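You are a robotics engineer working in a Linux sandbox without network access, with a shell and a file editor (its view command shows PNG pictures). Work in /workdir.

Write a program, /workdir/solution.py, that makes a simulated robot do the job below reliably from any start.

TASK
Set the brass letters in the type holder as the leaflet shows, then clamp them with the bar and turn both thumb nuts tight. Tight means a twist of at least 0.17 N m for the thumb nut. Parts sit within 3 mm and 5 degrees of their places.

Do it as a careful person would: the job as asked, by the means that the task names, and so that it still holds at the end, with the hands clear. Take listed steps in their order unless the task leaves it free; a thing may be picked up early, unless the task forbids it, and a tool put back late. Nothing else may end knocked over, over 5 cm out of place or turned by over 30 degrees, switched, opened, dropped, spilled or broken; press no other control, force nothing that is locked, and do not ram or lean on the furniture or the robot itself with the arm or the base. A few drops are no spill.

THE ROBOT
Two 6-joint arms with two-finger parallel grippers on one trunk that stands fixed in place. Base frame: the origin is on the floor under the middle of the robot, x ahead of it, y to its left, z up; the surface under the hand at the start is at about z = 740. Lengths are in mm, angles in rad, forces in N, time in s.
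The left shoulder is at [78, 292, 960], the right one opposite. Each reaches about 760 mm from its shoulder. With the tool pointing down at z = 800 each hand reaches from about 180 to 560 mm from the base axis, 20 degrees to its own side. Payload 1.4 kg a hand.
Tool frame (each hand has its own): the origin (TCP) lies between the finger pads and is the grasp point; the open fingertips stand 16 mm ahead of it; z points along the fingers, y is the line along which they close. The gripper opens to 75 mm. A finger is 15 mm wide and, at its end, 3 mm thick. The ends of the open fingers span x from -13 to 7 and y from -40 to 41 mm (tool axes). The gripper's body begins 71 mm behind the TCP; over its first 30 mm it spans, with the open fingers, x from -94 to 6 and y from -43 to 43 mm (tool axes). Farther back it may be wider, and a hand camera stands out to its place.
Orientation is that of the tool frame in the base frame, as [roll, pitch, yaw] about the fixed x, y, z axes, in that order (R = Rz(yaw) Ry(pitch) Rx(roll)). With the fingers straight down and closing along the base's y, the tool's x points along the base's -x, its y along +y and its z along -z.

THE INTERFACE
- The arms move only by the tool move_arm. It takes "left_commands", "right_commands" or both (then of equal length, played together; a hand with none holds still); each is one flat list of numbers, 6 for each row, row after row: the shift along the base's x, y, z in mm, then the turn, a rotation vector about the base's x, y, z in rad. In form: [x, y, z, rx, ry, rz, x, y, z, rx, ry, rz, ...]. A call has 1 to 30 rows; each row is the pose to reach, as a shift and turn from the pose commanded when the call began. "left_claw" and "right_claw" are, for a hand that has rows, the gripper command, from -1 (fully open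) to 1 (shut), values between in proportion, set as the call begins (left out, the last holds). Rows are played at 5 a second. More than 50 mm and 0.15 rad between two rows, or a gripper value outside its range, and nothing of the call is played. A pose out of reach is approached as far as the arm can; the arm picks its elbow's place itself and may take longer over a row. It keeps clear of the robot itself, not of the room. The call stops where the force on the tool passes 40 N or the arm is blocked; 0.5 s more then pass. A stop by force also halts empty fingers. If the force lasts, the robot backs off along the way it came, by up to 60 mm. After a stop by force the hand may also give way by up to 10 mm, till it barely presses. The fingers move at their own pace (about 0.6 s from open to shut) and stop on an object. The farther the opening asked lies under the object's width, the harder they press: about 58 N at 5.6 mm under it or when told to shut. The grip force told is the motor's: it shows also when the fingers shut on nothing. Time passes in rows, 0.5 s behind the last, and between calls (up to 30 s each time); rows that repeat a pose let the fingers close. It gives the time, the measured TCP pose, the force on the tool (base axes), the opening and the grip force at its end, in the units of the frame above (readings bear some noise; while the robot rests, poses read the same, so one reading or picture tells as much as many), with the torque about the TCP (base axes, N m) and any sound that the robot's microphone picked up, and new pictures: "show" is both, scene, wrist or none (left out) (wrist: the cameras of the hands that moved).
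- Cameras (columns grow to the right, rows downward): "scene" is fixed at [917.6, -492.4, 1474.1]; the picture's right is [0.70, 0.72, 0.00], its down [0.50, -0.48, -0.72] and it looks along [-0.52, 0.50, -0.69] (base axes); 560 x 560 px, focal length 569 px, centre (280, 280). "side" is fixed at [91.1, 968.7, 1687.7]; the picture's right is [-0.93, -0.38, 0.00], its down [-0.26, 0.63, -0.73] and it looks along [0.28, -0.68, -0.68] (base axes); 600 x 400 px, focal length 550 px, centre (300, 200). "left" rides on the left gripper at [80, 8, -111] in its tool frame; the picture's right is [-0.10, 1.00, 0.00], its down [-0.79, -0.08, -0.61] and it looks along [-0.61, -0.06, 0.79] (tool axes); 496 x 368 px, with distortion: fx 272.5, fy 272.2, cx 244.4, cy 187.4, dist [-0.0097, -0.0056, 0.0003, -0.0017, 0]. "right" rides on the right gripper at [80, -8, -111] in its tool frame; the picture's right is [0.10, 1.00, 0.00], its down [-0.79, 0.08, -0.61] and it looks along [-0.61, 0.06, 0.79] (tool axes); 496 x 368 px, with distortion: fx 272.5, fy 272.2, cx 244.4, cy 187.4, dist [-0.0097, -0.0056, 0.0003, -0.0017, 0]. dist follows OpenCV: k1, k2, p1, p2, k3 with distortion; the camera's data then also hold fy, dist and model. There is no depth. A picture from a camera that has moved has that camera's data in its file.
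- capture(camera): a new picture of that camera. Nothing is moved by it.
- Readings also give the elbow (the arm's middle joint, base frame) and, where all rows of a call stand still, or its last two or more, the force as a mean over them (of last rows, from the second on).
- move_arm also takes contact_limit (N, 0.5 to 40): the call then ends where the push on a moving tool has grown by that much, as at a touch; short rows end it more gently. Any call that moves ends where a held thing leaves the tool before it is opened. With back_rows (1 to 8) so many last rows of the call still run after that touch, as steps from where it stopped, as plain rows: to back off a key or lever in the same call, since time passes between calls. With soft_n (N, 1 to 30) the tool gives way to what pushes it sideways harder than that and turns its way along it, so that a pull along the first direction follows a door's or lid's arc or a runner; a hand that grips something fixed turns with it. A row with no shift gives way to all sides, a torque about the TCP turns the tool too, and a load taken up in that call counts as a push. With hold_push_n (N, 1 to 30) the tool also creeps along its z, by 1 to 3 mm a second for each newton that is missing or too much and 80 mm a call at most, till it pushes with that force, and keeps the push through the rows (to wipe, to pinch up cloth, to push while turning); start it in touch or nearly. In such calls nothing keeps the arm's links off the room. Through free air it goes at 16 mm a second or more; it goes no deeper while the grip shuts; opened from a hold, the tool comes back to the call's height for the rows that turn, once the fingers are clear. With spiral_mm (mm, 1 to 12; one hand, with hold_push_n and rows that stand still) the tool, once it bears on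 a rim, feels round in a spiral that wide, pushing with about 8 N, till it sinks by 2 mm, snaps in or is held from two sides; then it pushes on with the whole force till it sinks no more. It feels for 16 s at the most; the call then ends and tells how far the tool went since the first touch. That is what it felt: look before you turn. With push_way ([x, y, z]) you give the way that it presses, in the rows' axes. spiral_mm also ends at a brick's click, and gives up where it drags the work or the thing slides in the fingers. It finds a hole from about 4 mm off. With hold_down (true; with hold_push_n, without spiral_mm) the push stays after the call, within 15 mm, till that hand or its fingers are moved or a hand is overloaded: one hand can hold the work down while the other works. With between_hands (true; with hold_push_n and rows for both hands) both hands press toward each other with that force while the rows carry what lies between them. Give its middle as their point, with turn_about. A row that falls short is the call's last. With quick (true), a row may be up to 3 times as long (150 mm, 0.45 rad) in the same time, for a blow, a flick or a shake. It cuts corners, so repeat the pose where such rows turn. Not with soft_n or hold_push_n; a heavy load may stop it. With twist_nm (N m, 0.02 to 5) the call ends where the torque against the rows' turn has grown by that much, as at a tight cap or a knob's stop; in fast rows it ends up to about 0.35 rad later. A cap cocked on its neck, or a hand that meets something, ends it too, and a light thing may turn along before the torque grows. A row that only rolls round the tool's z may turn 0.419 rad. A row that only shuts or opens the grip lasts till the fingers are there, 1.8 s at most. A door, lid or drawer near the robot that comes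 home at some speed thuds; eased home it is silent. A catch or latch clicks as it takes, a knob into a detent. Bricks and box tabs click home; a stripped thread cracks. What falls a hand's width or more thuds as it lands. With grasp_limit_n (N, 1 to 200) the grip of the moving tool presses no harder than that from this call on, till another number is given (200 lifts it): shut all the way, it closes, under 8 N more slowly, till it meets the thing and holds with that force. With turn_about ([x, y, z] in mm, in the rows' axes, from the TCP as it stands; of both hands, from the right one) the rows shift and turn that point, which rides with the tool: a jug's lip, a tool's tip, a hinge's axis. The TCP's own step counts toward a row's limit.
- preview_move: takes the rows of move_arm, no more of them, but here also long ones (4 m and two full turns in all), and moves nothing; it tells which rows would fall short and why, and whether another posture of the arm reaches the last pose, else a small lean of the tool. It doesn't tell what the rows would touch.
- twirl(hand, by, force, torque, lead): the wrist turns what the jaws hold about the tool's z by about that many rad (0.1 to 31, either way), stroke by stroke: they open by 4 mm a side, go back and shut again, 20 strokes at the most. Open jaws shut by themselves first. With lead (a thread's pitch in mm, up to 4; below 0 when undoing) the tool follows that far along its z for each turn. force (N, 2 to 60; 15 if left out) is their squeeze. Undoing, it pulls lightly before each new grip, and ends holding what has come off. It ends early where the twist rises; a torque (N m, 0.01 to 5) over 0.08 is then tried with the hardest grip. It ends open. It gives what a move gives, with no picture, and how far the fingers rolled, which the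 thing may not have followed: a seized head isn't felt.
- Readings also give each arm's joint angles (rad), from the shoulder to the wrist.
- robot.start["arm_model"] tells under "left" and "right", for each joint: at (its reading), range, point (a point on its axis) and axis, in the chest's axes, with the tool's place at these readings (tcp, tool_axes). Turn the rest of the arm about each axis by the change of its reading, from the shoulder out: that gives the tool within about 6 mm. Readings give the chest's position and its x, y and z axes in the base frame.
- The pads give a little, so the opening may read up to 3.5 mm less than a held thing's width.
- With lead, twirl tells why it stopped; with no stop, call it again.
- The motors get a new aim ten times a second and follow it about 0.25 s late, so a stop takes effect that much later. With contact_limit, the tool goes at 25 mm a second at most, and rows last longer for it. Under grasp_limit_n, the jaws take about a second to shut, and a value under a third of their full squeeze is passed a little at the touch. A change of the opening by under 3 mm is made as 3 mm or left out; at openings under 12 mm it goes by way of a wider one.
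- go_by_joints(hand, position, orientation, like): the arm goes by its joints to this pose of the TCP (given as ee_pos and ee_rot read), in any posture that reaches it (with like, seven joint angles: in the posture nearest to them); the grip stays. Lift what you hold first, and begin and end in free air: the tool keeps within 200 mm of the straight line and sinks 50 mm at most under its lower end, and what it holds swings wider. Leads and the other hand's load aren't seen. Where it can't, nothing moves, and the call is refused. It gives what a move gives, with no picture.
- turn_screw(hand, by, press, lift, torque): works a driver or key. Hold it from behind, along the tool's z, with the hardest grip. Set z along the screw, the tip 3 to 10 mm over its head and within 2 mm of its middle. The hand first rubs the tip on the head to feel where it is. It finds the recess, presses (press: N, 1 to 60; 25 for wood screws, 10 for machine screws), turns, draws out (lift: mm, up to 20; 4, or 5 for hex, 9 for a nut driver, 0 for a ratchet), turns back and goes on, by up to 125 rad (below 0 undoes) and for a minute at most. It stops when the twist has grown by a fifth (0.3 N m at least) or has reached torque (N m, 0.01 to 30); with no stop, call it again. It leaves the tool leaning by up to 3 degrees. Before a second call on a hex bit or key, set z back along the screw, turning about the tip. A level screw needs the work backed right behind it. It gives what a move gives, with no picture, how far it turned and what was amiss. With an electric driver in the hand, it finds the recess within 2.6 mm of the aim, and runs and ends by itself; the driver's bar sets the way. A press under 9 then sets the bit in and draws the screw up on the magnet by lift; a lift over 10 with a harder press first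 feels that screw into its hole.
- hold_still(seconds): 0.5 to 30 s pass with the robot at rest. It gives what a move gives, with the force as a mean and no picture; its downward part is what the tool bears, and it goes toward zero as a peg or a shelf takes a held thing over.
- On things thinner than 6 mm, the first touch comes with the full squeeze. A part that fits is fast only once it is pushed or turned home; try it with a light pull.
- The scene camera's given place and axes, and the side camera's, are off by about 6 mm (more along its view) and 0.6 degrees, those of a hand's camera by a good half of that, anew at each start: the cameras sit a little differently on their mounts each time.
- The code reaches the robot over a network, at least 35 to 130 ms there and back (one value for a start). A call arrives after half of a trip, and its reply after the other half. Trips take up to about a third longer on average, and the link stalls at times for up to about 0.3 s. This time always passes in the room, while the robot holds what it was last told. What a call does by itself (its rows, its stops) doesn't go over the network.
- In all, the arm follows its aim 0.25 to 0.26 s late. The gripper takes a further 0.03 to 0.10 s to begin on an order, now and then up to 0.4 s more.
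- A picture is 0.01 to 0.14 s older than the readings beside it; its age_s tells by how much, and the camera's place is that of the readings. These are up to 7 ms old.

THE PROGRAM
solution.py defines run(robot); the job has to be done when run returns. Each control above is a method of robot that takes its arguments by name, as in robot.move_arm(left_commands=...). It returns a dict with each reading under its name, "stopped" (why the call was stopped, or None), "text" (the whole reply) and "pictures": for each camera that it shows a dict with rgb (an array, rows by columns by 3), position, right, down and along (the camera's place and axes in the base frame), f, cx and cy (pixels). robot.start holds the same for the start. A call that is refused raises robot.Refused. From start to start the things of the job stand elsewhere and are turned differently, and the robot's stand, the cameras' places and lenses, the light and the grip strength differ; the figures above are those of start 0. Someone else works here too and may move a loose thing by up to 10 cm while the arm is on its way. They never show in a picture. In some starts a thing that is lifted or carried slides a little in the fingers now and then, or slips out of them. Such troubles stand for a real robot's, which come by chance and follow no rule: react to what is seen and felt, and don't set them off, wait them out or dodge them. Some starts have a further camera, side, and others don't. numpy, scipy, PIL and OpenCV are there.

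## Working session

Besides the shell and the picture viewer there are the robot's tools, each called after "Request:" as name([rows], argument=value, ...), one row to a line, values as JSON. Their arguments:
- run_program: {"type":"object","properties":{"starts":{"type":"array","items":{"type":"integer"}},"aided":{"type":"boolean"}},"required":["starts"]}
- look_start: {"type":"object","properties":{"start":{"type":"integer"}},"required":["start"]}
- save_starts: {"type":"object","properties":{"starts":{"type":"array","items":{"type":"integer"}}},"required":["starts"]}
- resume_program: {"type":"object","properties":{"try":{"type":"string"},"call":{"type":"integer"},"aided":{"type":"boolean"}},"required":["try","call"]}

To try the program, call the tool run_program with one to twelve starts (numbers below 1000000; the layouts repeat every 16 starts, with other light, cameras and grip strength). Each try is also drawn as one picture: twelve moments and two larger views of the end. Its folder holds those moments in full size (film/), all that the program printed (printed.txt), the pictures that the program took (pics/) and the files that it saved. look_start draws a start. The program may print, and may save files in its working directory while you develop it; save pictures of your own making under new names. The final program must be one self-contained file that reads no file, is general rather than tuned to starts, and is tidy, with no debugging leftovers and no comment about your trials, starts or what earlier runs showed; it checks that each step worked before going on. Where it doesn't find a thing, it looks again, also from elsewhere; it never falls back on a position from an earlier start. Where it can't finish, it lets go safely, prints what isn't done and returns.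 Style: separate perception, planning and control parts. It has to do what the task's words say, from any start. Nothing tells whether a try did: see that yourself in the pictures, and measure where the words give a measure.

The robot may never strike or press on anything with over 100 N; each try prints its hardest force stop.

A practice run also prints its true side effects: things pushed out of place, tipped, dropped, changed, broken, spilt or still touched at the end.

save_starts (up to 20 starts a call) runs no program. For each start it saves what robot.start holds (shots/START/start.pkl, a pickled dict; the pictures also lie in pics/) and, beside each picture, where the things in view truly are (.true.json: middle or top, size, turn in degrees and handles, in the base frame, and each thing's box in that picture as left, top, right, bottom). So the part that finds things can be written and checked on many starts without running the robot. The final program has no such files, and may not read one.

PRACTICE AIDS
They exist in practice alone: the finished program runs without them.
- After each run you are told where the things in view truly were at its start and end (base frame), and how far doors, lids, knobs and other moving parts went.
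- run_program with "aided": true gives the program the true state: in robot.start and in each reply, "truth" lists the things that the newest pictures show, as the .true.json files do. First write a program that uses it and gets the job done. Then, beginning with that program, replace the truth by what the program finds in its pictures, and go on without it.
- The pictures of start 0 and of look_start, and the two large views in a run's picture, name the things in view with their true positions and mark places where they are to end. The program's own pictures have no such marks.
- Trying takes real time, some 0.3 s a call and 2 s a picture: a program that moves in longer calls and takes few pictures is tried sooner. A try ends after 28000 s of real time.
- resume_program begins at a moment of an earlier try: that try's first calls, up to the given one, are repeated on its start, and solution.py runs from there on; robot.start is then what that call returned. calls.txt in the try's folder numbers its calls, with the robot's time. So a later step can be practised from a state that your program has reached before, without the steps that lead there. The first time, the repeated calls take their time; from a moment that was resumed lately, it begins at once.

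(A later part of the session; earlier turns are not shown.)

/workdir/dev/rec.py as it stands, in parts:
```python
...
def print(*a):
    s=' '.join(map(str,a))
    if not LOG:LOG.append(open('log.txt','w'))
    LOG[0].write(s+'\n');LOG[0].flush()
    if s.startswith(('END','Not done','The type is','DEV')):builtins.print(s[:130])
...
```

Request:
run_program(starts=[1024,1025,1026,1027,1028,1029,1030,1031,1032,1033,1034,1035])

```text
start 1024: the program ran to its end; ended at 2525 s after 1358 calls; force stops 0; side effects: none; picture: runs/053_start1024/film.png
truly, at the start (base frame, mm): type holder middle [480.0, -5.0, 758.0], turned -90.0 degrees; letter o block middle [311.0, 354.0, 763.0], turned 70.0 degrees; letter r block middle [412.0, 258.0, 763.0], turned -102.0 degrees; letter r block middle [547.0, -220.0, 763.0], turned -90.0 degrees; letter a block middle [536.0, 395.0, 763.0], turned -89.0 degrees; letter v block middle [352.0, -220.0, 763.0], turned -90.0 degrees; letter e block middle [618.0, 265.0, 749.0], turned 98.0 degrees; letter l block middle [413.0, 293.0, 763.0], turned -91.0 degrees; letter a block middle [537.0, 218.0, 763.0], turned -90.0 degrees; letter t block middle [417.0, -220.0, 763.0], turned -90.0 degrees; letter e block middle [324.0, 152.0, 750.0], turned -7.0 degrees; letter l block middle [264.0, 256.0, 750.0], turned 110.0 degrees; letter i block middle [464.0, 436.0, 746.0], turned -51.0 degrees; letter e block middle [529.0, 256.0, 763.0], turned -138.0 degrees; letter r block middle [482.0, -220.0, 763.0], turned -90.0 degrees; clamp bar middle [450.0, -370.0, 760.0], turned 0.0 degrees
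truly, at the end (base frame, mm): type holder middle [480.0, -5.0, 758.0], turned -90.0 degrees; letter o block middle [501.0, -65.0, 763.0], turned -90.0 degrees; letter r block middle [501.0, -24.0, 763.0], turned -90.0 degrees; letter r block middle [458.0, 47.0, 763.0], turned -90.0 degrees; letter a block middle [459.0, -59.0, 763.0], turned -90.0 degrees; letter v block middle [501.0, 17.0, 763.0], turned -90.0 degrees; letter e block middle [458.0, 28.0, 763.0], turned -90.0 degrees; letter l block middle [501.0, 54.0, 763.0], turned -90.0 degrees; letter a block middle [501.0, -4.0, 763.0], turned -90.0 degrees; letter t block middle [459.0, -39.0, 763.0], turned -90.0 degrees; letter e block middle [459.0, -20.0, 763.0], turned -90.0 degrees; letter l block middle [459.0, -3.0, 763.0], turned -90.0 degrees; letter i block middle [459.0, 12.0, 763.0], turned -90.0 degrees; letter e block middle [501.0, 37.0, 763.0], turned -90.0 degrees; letter r block middle [501.0, -44.0, 763.0], turned -90.0 degrees; clamp bar middle [480.0, -5.0, 763.0], turned 90.0 degrees
The type is set and clamped.

start 1025: the program ran to its end; ended at 2346 s after 1365 calls; force stops 0; side effects: none; picture: runs/053_start1025/film.png
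truly, at the start (base frame, mm): type holder middle [380.0, -55.0, 758.0], turned -90.0 degrees; letter o block middle [264.0, 304.0, 763.0], turned 100.0 degrees; letter r block middle [449.0, 175.0, 763.0], turned -152.0 degrees; letter r block middle [447.0, -270.0, 763.0], turned -90.0 degrees; letter a block middle [496.0, 355.0, 755.0], turned 179.0 degrees; letter v block middle [252.0, -270.0, 763.0], turned -90.0 degrees; letter e block middle [173.0, 232.0, 749.0], turned -37.0 degrees; letter l block middle [309.0, 152.0, 763.0], turned 141.0 degrees; letter a block middle [235.0, 191.0, 763.0], turned 39.0 degrees; letter t block middle [181.0, -336.0, 755.0], turned -50.0 degrees; letter e block middle [343.0, 341.0, 763.0], turned 161.0 degrees; letter l block middle [214.0, 155.0, 763.0], turned -99.0 degrees; letter i block middle [208.0, 300.0, 763.0], turned 179.0 degrees; letter e block middle [344.0, 219.0, 763.0], turned -101.0 degrees; letter r block middle [382.0, -270.0, 763.0], turned -90.0 degrees; clamp bar middle [350.0, -420.0, 760.0], turned 0.0 degrees
truly, at the end (base frame, mm): type holder middle [380.0, -55.0, 758.0], turned -90.0 degrees; letter o block middle [401.0, -115.0, 763.0], turned 90.0 degrees; letter r block middle [359.0, -3.0, 763.0], turned -90.0 degrees; letter r block middle [401.0, -74.0, 763.0], turned -90.0 degrees; letter a block middle [358.0, -109.0, 763.0], turned -90.0 degrees; letter v block middle [401.0, -33.0, 763.0], turned -90.0 degrees; letter e block middle [359.0, -22.0, 763.0], turned -90.0 degrees; letter l block middle [359.0, -53.0, 763.0], turned -90.0 degrees; letter a block middle [401.0, -54.0, 763.0], turned -90.0 degrees; letter t block middle [358.0, -89.0, 763.0], turned -90.0 degrees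; letter e block middle [359.0, -70.0, 763.0], turned -90.0 degrees; letter l block middle [401.0, 4.0, 763.0], turned -90.0 degrees; letter i block middle [359.0, -38.0, 763.0], turned -90.0 degrees; letter e block middle [401.0, -13.0, 763.0], turned -90.0 degrees; letter r block middle [401.0, -94.0, 763.0], turned -90.0 degrees; clamp bar middle [380.0, -55.0, 763.0], turned 90.0 degrees
Trying again: the left arm stopped: out of reach.
Trying again: the left arm stopped: out of reach.
Trying again: the left arm stopped: out of reach.
Trying again: the A is not as it was.
Trying again: the right arm stopped: out of reach.
Trying again: the left arm finds no way there.
Trying again: the left arm finds no way there.
Trying again: the left arm finds no way there.
Trying again: the left arm finds no way there.
Trying again: the left arm finds no way there.
Trying again: the left arm finds no way there.
Trying again: the R is not as it was.
Trying again: the R is not as it was.
The type is set and clamped.

start 1026: the program ran to its end; ended at 2227 s after 1220 calls; force stops 0; side effects: none; picture: runs/053_start1026/film.png
truly, at the start (base frame, mm): type holder middle [530.0, -5.0, 758.0], turned -90.0 degrees; letter o block middle [382.0, 335.0, 763.0], turned -170.0 degrees; letter r block middle [403.0, 220.0, 763.0], turned -90.0 degrees; letter r block middle [397.0, -459.0, 755.0], turned -74.0 degrees; letter a block middle [586.0, 424.0, 750.0], turned -57.0 degrees; letter v block middle [532.0, -453.0, 755.0], turned 13.0 degrees; letter e block middle [643.0, 297.0, 763.0], turned -98.0 degrees; letter l block middle [573.0, 274.0, 763.0], turned 79.0 degrees; letter a block middle [365.0, 287.0, 763.0], turned -179.0 degrees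; letter t block middle [467.0, -220.0, 763.0], turned -90.0 degrees; letter e block middle [399.0, 180.0, 763.0], turned 166.0 degrees; letter l block middle [471.0, 250.0, 763.0], turned 120.0 degrees; letter i block middle [473.0, 140.0, 746.0], turned -28.0 degrees; letter e block middle [607.0, 219.0, 763.0], turned 28.0 degrees; letter r block middle [532.0, -220.0, 763.0], turned -90.0 degrees; clamp bar middle [500.0, -370.0, 760.0], turned 0.0 degrees
truly, at the end (base frame, mm): type holder middle [530.0, -5.0, 758.0], turned -90.0 degrees; letter o block middle [551.0, -65.0, 763.0], turned 90.0 degrees; letter r block middle [551.0, -24.0, 763.0], turned -90.0 degrees; letter r block middle [509.0, 47.0, 763.0], turned -90.0 degrees; letter a block middle [551.0, -4.0, 763.0], turned -90.0 degrees; letter v block middle [551.0, 17.0, 763.0], turned -90.0 degrees; letter e block middle [509.0, 28.0, 763.0], turned -90.0 degrees; letter l block middle [509.0, -3.0, 763.0], turned -90.0 degrees; letter a block middle [509.0, -59.0, 763.0], turned -90.0 degrees; letter t block middle [509.0, -39.0, 763.0], turned -90.0 degrees; letter e block middle [509.0, -20.0, 763.0], turned -90.0 degrees; letter l block middle [551.0, 54.0, 763.0], turned -90.0 degrees; letter i block middle [509.0, 12.0, 763.0], turned 90.0 degrees; letter e block middle [551.0, 37.0, 763.0], turned -90.0 degrees; letter r block middle [551.0, -44.0, 763.0], turned -90.0 degrees; clamp bar middle [530.0, -5.0, 763.0], turned 90.0 degrees
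Trying again: the R is not as it was.
Trying again: the right arm stopped: stopped in row 25 (right hand): the held thing left the tool; the commanded pose is now the measured one.
Trying again: the left arm stopped: stopped in row 2 (left hand): the held thing left the tool; the commanded pose is now the measured one.
The type is set and clamped.

start 1027: the program ran to its end; ended at 1818 s after 981 calls; force stops 0; side effects: none; picture: runs/053_start1027/film.png
truly, at the start (base frame, mm): type holder middle [380.0, -5.0, 758.0], turned -90.0 degrees; letter o block middle [421.0, 327.0, 763.0], turned 94.0 degrees; letter r block middle [398.0, 227.0, 763.0], turned 38.0 degrees; letter r block middle [256.0, -435.0, 755.0], turned 105.0 degrees; letter a block middle [279.0, 332.0, 763.0], turned -130.0 degrees; letter v block middle [190.0, -242.0, 755.0], turned -13.0 degrees; letter e block middle [542.0, 258.0, 755.0], turned 81.0 degrees; letter l block middle [209.0, 233.0, 763.0], turned -2.0 degrees; letter a block middle [301.0, 267.0, 763.0], turned -64.0 degrees; letter t block middle [192.0, -292.0, 755.0], turned -87.0 degrees; letter e block middle [371.0, 362.0, 763.0], turned 26.0 degrees; letter l block middle [282.0, 217.0, 763.0], turned -89.0 degrees; letter i block middle [307.0, 130.0, 750.0], turned 4.0 degrees; letter e block middle [448.0, 260.0, 763.0], turned 102.0 degrees; letter r block middle [382.0, -220.0, 763.0], turned -90.0 degrees; clamp bar middle [350.0, -370.0, 760.0], turned 0.0 degrees
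truly, at the end (base frame, mm): type holder middle [380.0, -5.0, 758.0], turned -90.0 degrees; letter o block middle [401.0, -65.0, 763.0], turned 90.0 degrees; letter r block middle [359.0, 47.0, 763.0], turned -90.0 degrees; letter r block middle [401.0, -24.0, 763.0], turned -90.0 degrees; letter a block middle [359.0, -59.0, 763.0], turned -90.0 degrees; letter v block middle [401.0, 17.0, 763.0], turned -90.0 degrees; letter e block middle [359.0, -20.0, 763.0], turned -90.0 degrees; letter l block middle [359.0, -3.0, 763.0], turned -90.0 degrees; letter a block middle [401.0, -4.0, 763.0], turned -90.0 degrees; letter t block middle [359.0, -39.0, 763.0], turned -90.0 degrees; letter e block middle [401.0, 37.0, 763.0], turned -90.0 degrees; letter l block middle [401.0, 54.0, 763.0], turned -90.0 degrees; letter i block middle [359.0, 12.0, 763.0], turned 90.0 degrees; letter e block middle [359.0, 28.0, 763.0], turned -90.0 degrees; letter r block middle [401.0, -44.0, 763.0], turned -90.0 degrees; clamp bar middle [380.0, -6.0, 763.0], turned 90.0 degrees
The type is set and clamped.

start 1028: the program ran to its end; ended at 2353 s after 1247 calls; force stops 0; side effects: none; picture: runs/053_start1028/film.png
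truly, at the start (base frame, mm): type holder middle [530.0, -5.0, 758.0], turned -90.0 degrees; letter o block middle [544.0, 435.0, 750.0], turned 157.0 degrees; letter r block middle [597.0, 263.0, 763.0], turned -131.0 degrees; letter r block middle [597.0, -220.0, 763.0], turned -90.0 degrees; letter a block middle [597.0, 311.0, 763.0], turned 134.0 degrees; letter v block middle [402.0, -220.0, 763.0], turned -90.0 degrees; letter e block middle [535.0, 257.0, 763.0], turned 37.0 degrees; letter l block middle [439.0, 254.0, 763.0], turned 87.0 degrees; letter a block middle [480.0, 279.0, 763.0], turned -44.0 degrees; letter t block middle [467.0, -220.0, 763.0], turned -90.0 degrees; letter e block middle [560.0, 357.0, 763.0], turned 11.0 degrees; letter l block middle [327.0, 202.0, 755.0], turned 43.0 degrees; letter i block middle [419.0, 140.0, 750.0], turned 173.0 degrees; letter e block middle [367.0, 296.0, 763.0], turned -165.0 degrees; letter r block middle [548.0, -459.0, 755.0], turned -126.0 degrees; clamp bar middle [500.0, -370.0, 760.0], turned 0.0 degrees
truly, at the end (base frame, mm): type holder middle [530.0, -5.0, 758.0], turned -90.0 degrees; letter o block middle [550.0, -65.0, 763.0], turned 90.0 degrees; letter r block middle [509.0, 47.0, 763.0], turned -90.0 degrees; letter r block middle [551.0, -24.0, 763.0], turned -90.0 degrees; letter a block middle [508.0, -59.0, 763.0], turned -90.0 degrees; letter v block middle [551.0, 17.0, 763.0], turned -90.0 degrees; letter e block middle [509.0, -21.0, 763.0], turned -90.0 degrees; letter l block middle [509.0, -3.0, 763.0], turned -90.0 degrees; letter a block middle [551.0, -4.0, 763.0], turned -90.0 degrees; letter t block middle [509.0, -39.0, 763.0], turned -90.0 degrees; letter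 e block middle [551.0, 37.0, 763.0], turned -90.0 degrees; letter l block middle [551.0, 55.0, 763.0], turned -90.0 degrees; letter i block middle [509.0, 12.0, 763.0], turned -90.0 degrees; letter e block middle [509.0, 27.0, 763.0], turned -90.0 degrees; letter r block middle [551.0, -44.0, 763.0], turned -90.0 degrees; clamp bar middle [530.0, -6.0, 763.0], turned 90.0 degrees
Trying again: the E is not as it was.
Trying again: the left arm stopped: stopped in row 7 (left hand): the held thing left the tool; the commanded pose is now the measured one.
The type is set and clamped.

start 1029: the program ran to its end; ended at 1934 s after 1075 calls; force stops 0; side effects: none; picture: runs/053_start1029/film.png
truly, at the start (base frame, mm): type holder middle [480.0, -105.0, 758.0], turned -90.0 degrees; letter o block middle [353.0, 250.0, 763.0], turned -90.0 degrees; letter r block middle [352.0, 120.0, 763.0], turned -90.0 degrees; letter r block middle [547.0, -320.0, 763.0], turned -90.0 degrees; letter a block middle [423.0, 234.0, 763.0], turned 98.0 degrees; letter v block middle [459.0, -539.0, 755.0], turned 65.0 degrees; letter e block middle [534.0, 109.0, 763.0], turned 65.0 degrees; letter l block middle [523.0, 190.0, 763.0], turned -144.0 degrees; letter a block middle [586.0, 170.0, 763.0], turned 93.0 degrees; letter t block middle [282.0, -399.0, 755.0], turned 120.0 degrees; letter e block middle [416.0, 45.0, 750.0], turned 166.0 degrees; letter l block middle [308.0, 184.0, 763.0], turned -169.0 degrees; letter i block middle [412.0, 292.0, 763.0], turned -128.0 degrees; letter e block middle [424.0, 127.0, 763.0], turned 60.0 degrees; letter r block middle [482.0, -320.0, 763.0], turned -90.0 degrees; clamp bar middle [450.0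, -470.0, 760.0], turned 0.0 degrees
truly, at the end (base frame, mm): type holder middle [480.0, -105.0, 758.0], turned -90.0 degrees; letter o block middle [501.0, -165.0, 763.0], turned -90.0 degrees; letter r block middle [459.0, -53.0, 763.0], turned -90.0 degrees; letter r block middle [501.0, -124.0, 763.0], turned -90.0 degrees; letter a block middle [501.0, -104.0, 763.0], turned -90.0 degrees; letter v block middle [501.0, -83.0, 763.0], turned -90.0 degrees; letter e block middle [459.0, -72.0, 763.0], turned -90.0 degrees; letter l block middle [459.0, -103.0, 763.0], turned -90.0 degrees; letter a block middle [459.0, -159.0, 763.0], turned -90.0 degrees; letter t block middle [459.0, -139.0, 763.0], turned -90.0 degrees; letter e block middle [501.0, -63.0, 763.0], turned -90.0 degrees; letter l block middle [501.0, -45.0, 763.0], turned -89.0 degrees; letter i block middle [459.0, -88.0, 763.0], turned 90.0 degrees; letter e block middle [459.0, -120.0, 763.0], turned -90.0 degrees; letter r block middle [501.0, -144.0, 763.0], turned -90.0 degrees; clamp bar middle [480.0, -105.0, 763.0], turned 90.0 degrees
The type is set and clamped.

start 1030: the program ran to its end; ended at 2227 s after 1236 calls; force stops 0; side effects: none; picture: runs/053_start1030/film.png
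truly, at the start (base frame, mm): type holder middle [530.0, -5.0, 758.0], turned -90.0 degrees; letter o block middle [485.0, 331.0, 763.0], turned -26.0 degrees; letter r block middle [355.0, 285.0, 763.0], turned -117.0 degrees; letter r block middle [598.0, -220.0, 763.0], turned -90.0 degrees; letter a block middle [431.0, 427.0, 750.0], turned 19.0 degrees; letter v block middle [330.0, -303.0, 755.0], turned -62.0 degrees; letter e block middle [511.0, 271.0, 763.0], turned 90.0 degrees; letter l block middle [464.0, 260.0, 763.0], turned 73.0 degrees; letter a block middle [403.0, 231.0, 763.0], turned 20.0 degrees; letter t block middle [617.0, -445.0, 755.0], turned 61.0 degrees; letter e block middle [616.0, 329.0, 763.0], turned 106.0 degrees; letter l block middle [354.0, 240.0, 763.0], turned 134.0 degrees; letter i block middle [411.0, 169.0, 763.0], turned 68.0 degrees; letter e block middle [593.0, 247.0, 763.0], turned 99.0 degrees; letter r block middle [417.0, -443.0, 755.0], turned -172.0 degrees; clamp bar middle [500.0, -370.0, 760.0], turned 0.0 degrees
truly, at the end (base frame, mm): type holder middle [530.0, -5.0, 758.0], turned -90.0 degrees; letter o block middle [551.0, -65.0, 763.0], turned 90.0 degrees; letter r block middle [509.0, 47.0, 763.0], turned -90.0 degrees; letter r block middle [550.0, -24.0, 763.0], turned -90.0 degrees; letter a block middle [509.0, -59.0, 763.0], turned -90.0 degrees; letter v block middle [551.0, 17.0, 763.0], turned -90.0 degrees; letter e block middle [551.0, 37.0, 763.0], turned -90.0 degrees; letter l block middle [551.0, 54.0, 763.0], turned -90.0 degrees; letter a block middle [551.0, -4.0, 763.0], turned -90.0 degrees; letter t block middle [509.0, -39.0, 763.0], turned -90.0 degrees; letter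 e block middle [509.0, 28.0, 763.0], turned -90.0 degrees; letter l block middle [509.0, -3.0, 763.0], turned -90.0 degrees; letter i block middle [509.0, 12.0, 763.0], turned 90.0 degrees; letter e block middle [509.0, -20.0, 763.0], turned -90.0 degrees; letter r block middle [551.0, -44.0, 763.0], turned -90.0 degrees; clamp bar middle [530.0, -4.0, 763.0], turned 90.0 degrees
Trying again: the R is not as it was.
Trying again: the right arm stopped: stopped in row 8 (right hand): the held thing left the tool; the commanded pose is now the measured one.
Trying again: the right arm stopped: stopped in row 28 (right hand): the held thing left the tool; the commanded pose is now the measured one.
Trying again: the right arm stopped: stopped in row 28 (right hand): the held thing left the tool; the commanded pose is now the measured one.
The type is set and clamped.

start 1031: the program ran to its end; ended at 2039 s after 1093 calls; force stops 0; side effects: none; picture: runs/053_start1031/film.png
truly, at the start (base frame, mm): type holder middle [430.0, -5.0, 758.0], turned -90.0 degrees; letter o block middle [503.0, 325.0, 763.0], turned 155.0 degrees; letter r block middle [259.0, 225.0, 763.0], turned 160.0 degrees; letter r block middle [497.0, -220.0, 763.0], turned -90.0 degrees; letter a block middle [214.0, 372.0, 750.0], turned -90.0 degrees; letter v block middle [302.0, -220.0, 763.0], turned -90.0 degrees; letter e block middle [531.0, 224.0, 763.0], turned 56.0 degrees; letter l block middle [389.0, 248.0, 763.0], turned -43.0 degrees; letter a block middle [572.0, 308.0, 750.0], turned 87.0 degrees; letter t block middle [367.0, -220.0, 763.0], turned -90.0 degrees; letter e block middle [455.0, 384.0, 763.0], turned -146.0 degrees; letter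 l block middle [463.0, 287.0, 763.0], turned 177.0 degrees; letter i block middle [390.0, 378.0, 763.0], turned 104.0 degrees; letter e block middle [423.0, 287.0, 763.0], turned 77.0 degrees; letter r block middle [432.0, -220.0, 763.0], turned -90.0 degrees; clamp bar middle [400.0, -370.0, 760.0], turned 0.0 degrees
truly, at the end (base frame, mm): type holder middle [430.0, -5.0, 758.0], turned -90.0 degrees; letter o block middle [451.0, -65.0, 763.0], turned 90.0 degrees; letter r block middle [409.0, 47.0, 763.0], turned -90.0 degrees; letter r block middle [451.0, -24.0, 763.0], turned -90.0 degrees; letter a block middle [409.0, -59.0, 763.0], turned -90.0 degrees; letter v block middle [451.0, 17.0, 763.0], turned -90.0 degrees; letter e block middle [409.0, -20.0, 763.0], turned -90.0 degrees; letter l block middle [451.0, 54.0, 763.0], turned -90.0 degrees; letter a block middle [451.0, -4.0, 763.0], turned -90.0 degrees; letter t block middle [409.0, -39.0, 763.0], turned -90.0 degrees; letter e block middle [409.0, 28.0, 763.0], turned -90.0 degrees; letter l block middle [409.0, -3.0, 763.0], turned -90.0 degrees; letter i block middle [409.0, 12.0, 763.0], turned 90.0 degrees; letter e block middle [451.0, 37.0, 763.0], turned -90.0 degrees; letter r block middle [451.0, -44.0, 763.0], turned -90.0 degrees; clamp bar middle [430.0, -5.0, 763.0], turned 90.0 degrees
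Trying again: the right arm stopped: stopped in row 15 (right hand): the held thing left the tool; the commanded pose is now the measured one.
The type is set and clamped.

start 1032: the program ran to its end; ended at 2304 s after 1283 calls; force stops 0; side effects: none; picture: runs/053_start1032/film.png
truly, at the start (base frame, mm): type holder middle [530.0, -155.0, 758.0], turned -90.0 degrees; letter o block middle [438.0, 237.0, 763.0], turned -7.0 degrees; letter r block middle [353.0, 65.0, 755.0], turned 1.0 degrees; letter r block middle [565.0, -590.0, 755.0], turned 177.0 degrees; letter a block middle [545.0, 276.0, 750.0], turned -156.0 degrees; letter v block middle [337.0, -372.0, 759.0], turned 41.0 degrees; letter e block middle [650.0, 116.0, 763.0], turned 129.0 degrees; letter l block middle [432.0, 45.0, 763.0], turned -27.0 degrees; letter a block middle [459.0, 106.0, 763.0], turned -176.0 degrees; letter t block middle [458.0, -607.0, 755.0], turned 158.0 degrees; letter e block middle [650.0, 191.0, 763.0], turned -61.0 degrees; letter l block middle [495.0, 77.0, 763.0], turned -90.0 degrees; letter i block middle [480.0, 238.0, 763.0], turned -108.0 degrees; letter e block middle [506.0, 141.0, 763.0], turned 108.0 degrees; letter r block middle [532.0, -370.0, 763.0], turned -90.0 degrees; clamp bar middle [500.0, -520.0, 760.0], turned 0.0 degrees
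truly, at the end (base frame, mm): type holder middle [530.0, -155.0, 758.0], turned -90.0 degrees; letter o block middle [551.0, -215.0, 763.0], turned -90.0 degrees; letter r block middle [551.0, -174.0, 763.0], turned -90.0 degrees; letter r block middle [509.0, -103.0, 763.0], turned -90.0 degrees; letter a block middle [508.0, -209.0, 763.0], turned -90.0 degrees; letter v block middle [551.0, -133.0, 763.0], turned -90.0 degrees; letter e block middle [509.0, -170.0, 763.0], turned -90.0 degrees; letter l block middle [551.0, -95.0, 763.0], turned -90.0 degrees; letter a block middle [551.0, -154.0, 763.0], turned -90.0 degrees; letter t block middle [509.0, -189.0, 763.0], turned -90.0 degrees; letter e block middle [509.0, -122.0, 763.0], turned -90.0 degrees; letter l block middle [509.0, -153.0, 763.0], turned -90.0 degrees; letter i block middle [509.0, -138.0, 763.0], turned 90.0 degrees; letter e block middle [551.0, -113.0, 763.0], turned -90.0 degrees; letter r block middle [550.0, -194.0, 763.0], turned -90.0 degrees; clamp bar middle [530.0, -156.0, 763.0], turned 90.0 degrees
Trying again: the left hand did not get hold of the E.
Trying again: the left hand did not get hold of the E.
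Trying again: the right arm stopped: stopped in row 22 (right hand): the held thing left the tool; the commanded pose is now the measured one.
The type is set and clamped.

start 1033: the program ran to its end; ended at 1998 s after 1157 calls; force stops 0; side effects: none; picture: runs/053_start1033/film.png
truly, at the start (base frame, mm): type holder middle [380.0, -155.0, 758.0], turned -90.0 degrees; letter o block middle [455.0, 29.0, 763.0], turned -99.0 degrees; letter r block middle [305.0, 78.0, 763.0], turned -19.0 degrees; letter r block middle [447.0, -370.0, 763.0], turned -90.0 degrees; letter a block middle [424.0, 221.0, 763.0], turned 23.0 degrees; letter v block middle [307.0, -594.0, 755.0], turned -51.0 degrees; letter e block middle [412.0, 76.0, 763.0], turned 10.0 degrees; letter l block middle [198.0, 97.0, 763.0], turned -61.0 degrees; letter a block middle [303.0, 149.0, 763.0], turned 2.0 degrees; letter t block middle [317.0, -370.0, 763.0], turned -90.0 degrees; letter e block middle [366.0, 160.0, 763.0], turned 22.0 degrees; letter l block middle [213.0, 138.0, 763.0], turned -175.0 degrees; letter i block middle [532.0, 244.0, 750.0], turned -90.0 degrees; letter e block middle [482.0, 90.0, 763.0], turned -121.0 degrees; letter r block middle [382.0, -370.0, 763.0], turned -90.0 degrees; clamp bar middle [350.0, -520.0, 760.0], turned 0.0 degrees
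truly, at the end (base frame, mm): type holder middle [380.0, -155.0, 758.0], turned -90.0 degrees; letter o block middle [401.0, -215.0, 763.0], turned -90.0 degrees; letter r block middle [401.0, -174.0, 763.0], turned -90.0 degrees; letter r block middle [359.0, -103.0, 763.0], turned -90.0 degrees; letter a block middle [359.0, -209.0, 763.0], turned -90.0 degrees; letter v block middle [401.0, -133.0, 763.0], turned -90.0 degrees; letter e block middle [358.0, -170.0, 763.0], turned -90.0 degrees; letter l block middle [401.0, -96.0, 763.0], turned -90.0 degrees; letter a block middle [401.0, -154.0, 763.0], turned -90.0 degrees; letter t block middle [359.0, -189.0, 763.0], turned -90.0 degrees; letter e block middle [401.0, -113.0, 763.0], turned -90.0 degrees; letter l block middle [358.0, -153.0, 763.0], turned -90.0 degrees; letter i block middle [359.0, -138.0, 763.0], turned 90.0 degrees; letter e block middle [359.0, -122.0, 763.0], turned -90.0 degrees; letter r block middle [401.0, -194.0, 763.0], turned -90.0 degrees; clamp bar middle [380.0, -155.0, 763.0], turned 90.0 degrees
Trying again: the right arm stopped: stopped in row 7 (right hand): the held thing left the tool; the commanded pose is now the measured one.
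Trying again: the right hand did not get hold of the R.
Trying again: the right arm stopped: stopped in row 8 (right hand): the held thing left the tool; the commanded pose is now the measured one.
The type is set and clamped.

start 1034: the program ran to its end; ended at 2011 s after 1081 calls; force stops 0; side effects: none; picture: runs/053_start1034/film.png
truly, at the start (base frame, mm): type holder middle [430.0, -105.0, 758.0], turned -90.0 degrees; letter o block middle [530.0, 291.0, 763.0], turned 7.0 degrees; letter r block middle [475.0, 177.0, 763.0], turned 99.0 degrees; letter r block middle [497.0, -320.0, 763.0], turned -90.0 degrees; letter a block middle [484.0, 283.0, 763.0], turned -156.0 degrees; letter v block middle [302.0, -320.0, 763.0], turned -90.0 degrees; letter e block middle [527.0, 143.0, 763.0], turned 3.0 degrees; letter l block middle [231.0, 108.0, 755.0], turned 84.0 degrees; letter a block middle [242.0, 190.0, 755.0], turned 59.0 degrees; letter t block middle [367.0, -320.0, 763.0], turned -90.0 degrees; letter e block middle [492.0, 230.0, 763.0], turned -84.0 degrees; letter l block middle [228.0, 149.0, 755.0], turned 104.0 degrees; letter i block middle [279.0, 334.0, 746.0], turned 12.0 degrees; letter e block middle [393.0, 146.0, 763.0], turned 104.0 degrees; letter r block middle [487.0, -544.0, 755.0], turned -127.0 degrees; clamp bar middle [400.0, -470.0, 760.0], turned 0.0 degrees
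truly, at the end (base frame, mm): type holder middle [430.0, -105.0, 758.0], turned -90.0 degrees; letter o block middle [451.0, -165.0, 763.0], turned -90.0 degrees; letter r block middle [409.0, -53.0, 763.0], turned -90.0 degrees; letter r block middle [451.0, -144.0, 763.0], turned -90.0 degrees; letter a block middle [450.0, -104.0, 763.0], turned -90.0 degrees; letter v block middle [451.0, -83.0, 763.0], turned -90.0 degrees; letter e block middle [409.0, -120.0, 763.0], turned -90.0 degrees; letter l block middle [451.0, -45.0, 763.0], turned -89.0 degrees; letter a block middle [409.0, -159.0, 763.0], turned -90.0 degrees; letter t block middle [409.0, -139.0, 763.0], turned -90.0 degrees; letter e block middle [451.0, -63.0, 763.0], turned -90.0 degrees; letter l block middle [409.0, -103.0, 763.0], turned -90.0 degrees; letter i block middle [409.0, -88.0, 763.0], turned 90.0 degrees; letter e block middle [409.0, -72.0, 763.0], turned -90.0 degrees; letter r block middle [451.0, -124.0, 763.0], turned -90.0 degrees; clamp bar middle [430.0, -106.0, 763.0], turned 90.0 degrees
Trying again: the A is not as it was.
Trying again: the right arm stopped: stopped in row 15 (right hand): the arm was blocked (arm near the robot's body); the commanded pose is now the measured one.
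The type is set and clamped.

start 1035: the program ran to its end; ended at 1850 s after 1021 calls; force stops 0; side effects: none; picture: runs/053_start1035/film.png
truly, at the start (base frame, mm): type holder middle [430.0, -105.0, 758.0], turned -90.0 degrees; letter o block middle [371.0, 292.0, 763.0], turned 31.0 degrees; letter r block middle [256.0, 136.0, 763.0], turned 5.0 degrees; letter r block middle [497.0, -320.0, 763.0], turned -90.0 degrees; letter a block middle [532.0, 295.0, 755.0], turned -87.0 degrees; letter v block middle [302.0, -320.0, 763.0], turned -90.0 degrees; letter e block middle [482.0, 131.0, 763.0], turned -155.0 degrees; letter l block middle [249.0, 199.0, 763.0], turned 0.0 degrees; letter a block middle [307.0, 123.0, 763.0], turned -10.0 degrees; letter t block middle [367.0, -320.0, 763.0], turned -90.0 degrees; letter e block middle [365.0, 74.0, 763.0], turned 164.0 degrees; letter l block middle [336.0, 177.0, 763.0], turned 122.0 degrees; letter i block middle [292.0, 53.0, 746.0], turned 155.0 degrees; letter e block middle [434.0, 162.0, 763.0], turned -42.0 degrees; letter r block middle [395.0, -551.0, 755.0], turned -20.0 degrees; clamp bar middle [400.0, -470.0, 760.0], turned 0.0 degrees
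truly, at the end (base frame, mm): type holder middle [430.0, -105.0, 758.0], turned -90.0 degrees; letter o block middle [451.0, -165.0, 763.0], turned -90.0 degrees; letter r block middle [408.0, -53.0, 763.0], turned -90.0 degrees; letter r block middle [450.0, -144.0, 763.0], turned -90.0 degrees; letter a block middle [409.0, -159.0, 763.0], turned -90.0 degrees; letter v block middle [451.0, -83.0, 763.0], turned -90.0 degrees; letter e block middle [408.0, -72.0, 763.0], turned -90.0 degrees; letter l block middle [408.0, -103.0, 763.0], turned -90.0 degrees; letter a block middle [451.0, -104.0, 763.0], turned -90.0 degrees; letter t block middle [409.0, -139.0, 763.0], turned -90.0 degrees; letter e block middle [451.0, -63.0, 763.0], turned -90.0 degrees; letter l block middle [451.0, -46.0, 763.0], turned -90.0 degrees; letter i block middle [409.0, -88.0, 763.0], turned 90.0 degrees; letter e block middle [409.0, -120.0, 763.0], turned -90.0 degrees; letter r block middle [451.0, -124.0, 763.0], turned -90.0 degrees; clamp bar middle [430.0, -106.0, 763.0], turned 90.0 degrees
Trying again: the right arm stopped: stopped in row 5 (right hand): the held thing left the tool; the commanded pose is now the measured one.
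The type is set and clamped.
```

```bash
cd /workdir; cmp solution.py final_d.txt && echo same; ls runs/053_start1024 runs/053_start1024/film; python -c "
import cv2,glob
for f in sorted(glob.glob('runs/053_start1024/film/*'))[-4:]+['runs/053_start1024/film.png']:print(f,cv2.imread(f).shape)"; ls runs/053_start1024/pics | tail -4; tail -12 runs/053_start1024/calls.txt | cut -c1-200
```

```text
same
runs/053_start1024:
calls.txt
film
film.png
pics
printed.txt
solution.py

runs/053_start1024/film:
00_0s.png
01_63s.png
02_136s.png
03_228s.png
04_362s.png
05_558s.png
06_862s.png
07_1069s.png
08_1320s.png
09_1629s.png
10_2107s.png
11_2525s.png
runs/053_start1024/film/08_1320s.png (400, 640, 3)
runs/053_start1024/film/09_1629s.png (400, 640, 3)
runs/053_start1024/film/10_2107s.png (400, 640, 3)
runs/053_start1024/film/11_2525s.png (400, 640, 3)
runs/053_start1024/film.png (1000, 1280, 3)
972_right.json
972_right.png
976_right.json
976_right.png
1347 2508.1 s move_arm
1348 2509.5 s move_arm
1349 2511.1 s move_arm
1350 2512.3 s move_arm
1351 2513.7 s move_arm
1352 2514.7 s move_arm
1353 2515.9 s move_arm
1354 2516.1 s preview_move
1355 2518.1 s move_arm
1356 2518.2 s capture
1357 2518.3 s preview_move
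1358 2524.8 s move_arm
```

View /workdir/runs/053_start1030/film.png

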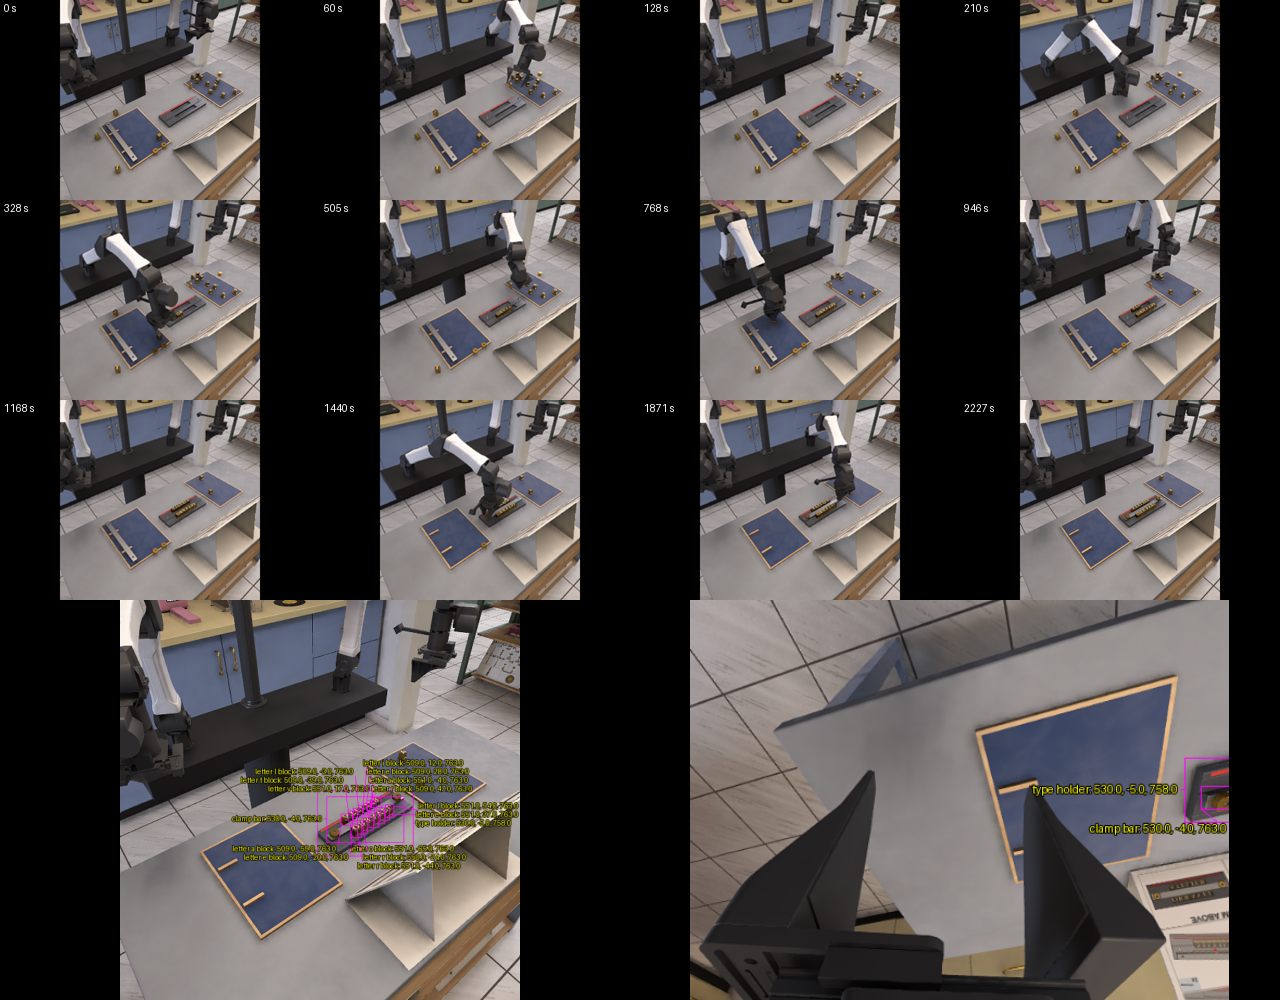

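```bash
cd /workdir && python - <<'E'
import cv2,glob,numpy as np,re
tiles=[]
for s in range(1024,1036):
    d=f'runs/053_start{s}'
    im=cv2.imread(sorted(glob.glob(d+'/film/*'))[-1])
    big=cv2.imread(d+'/film.png')[600:,:640]
    m=(big[...,0]>240)&(big[...,2]>240)&(big[...,1]<40)
    ys,xs=np.nonzero(m);c=(float(xs.min()+xs.max())/2,float(ys.min()+ys.max())/2)
    a=cv2.resize(cv2.getRectSubPix(im,(130,100),c),(325,250),interpolation=cv2.INTER_CUBIC)
    last=max(glob.glob(d+'/pics/*.png'),key=lambda f:int(f.split('/')[-1].split('_')[0]))
    b=cv2.imread(last)[:250,140:350]
    t=np.hstack([a,b]).copy();cv2.putText(t,str(s),(4,16),0,.55,(0,255,0),2);tiles.append(t)
cv2.imwrite('/tmp/ends.png',np.vstack([np.hstack(tiles[i:i+3]) for i in range(0,12,3)]))
E
cat runs/053_*/printed.txt | grep -c "left the tool"; grep -l "left the tool" runs/053_*/printed.txt | wc -l; cat runs/053_*/printed.txt | grep -c "did not get hold"
```

```text
11
7
3
```

View /tmp/ends.png

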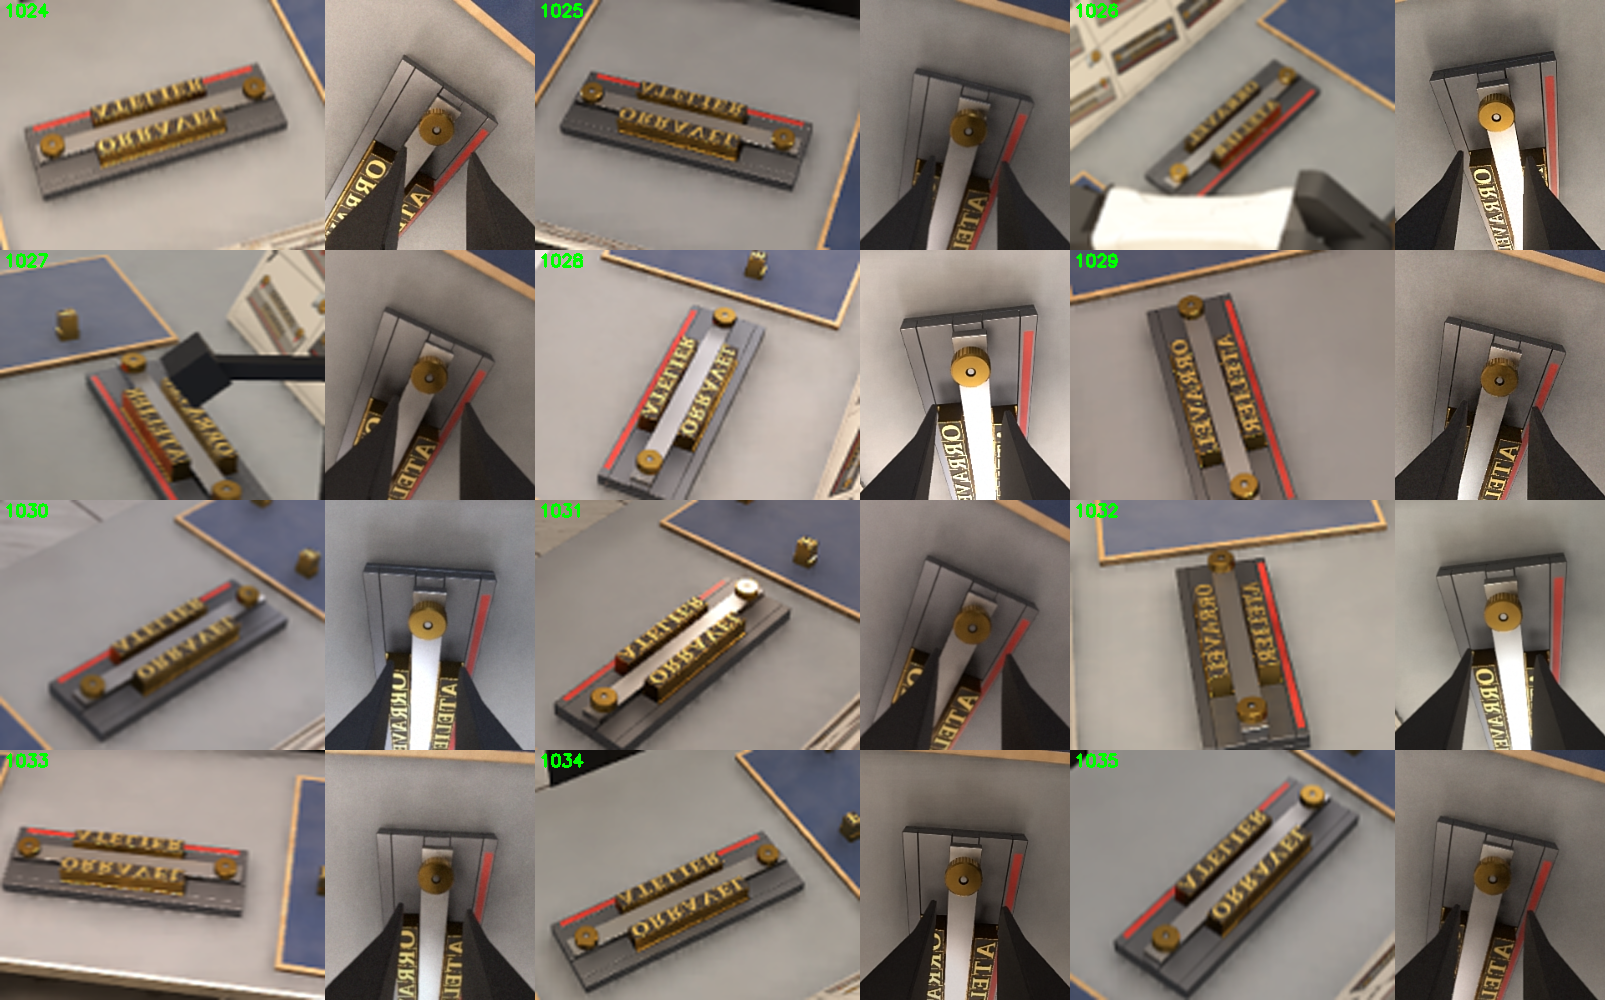

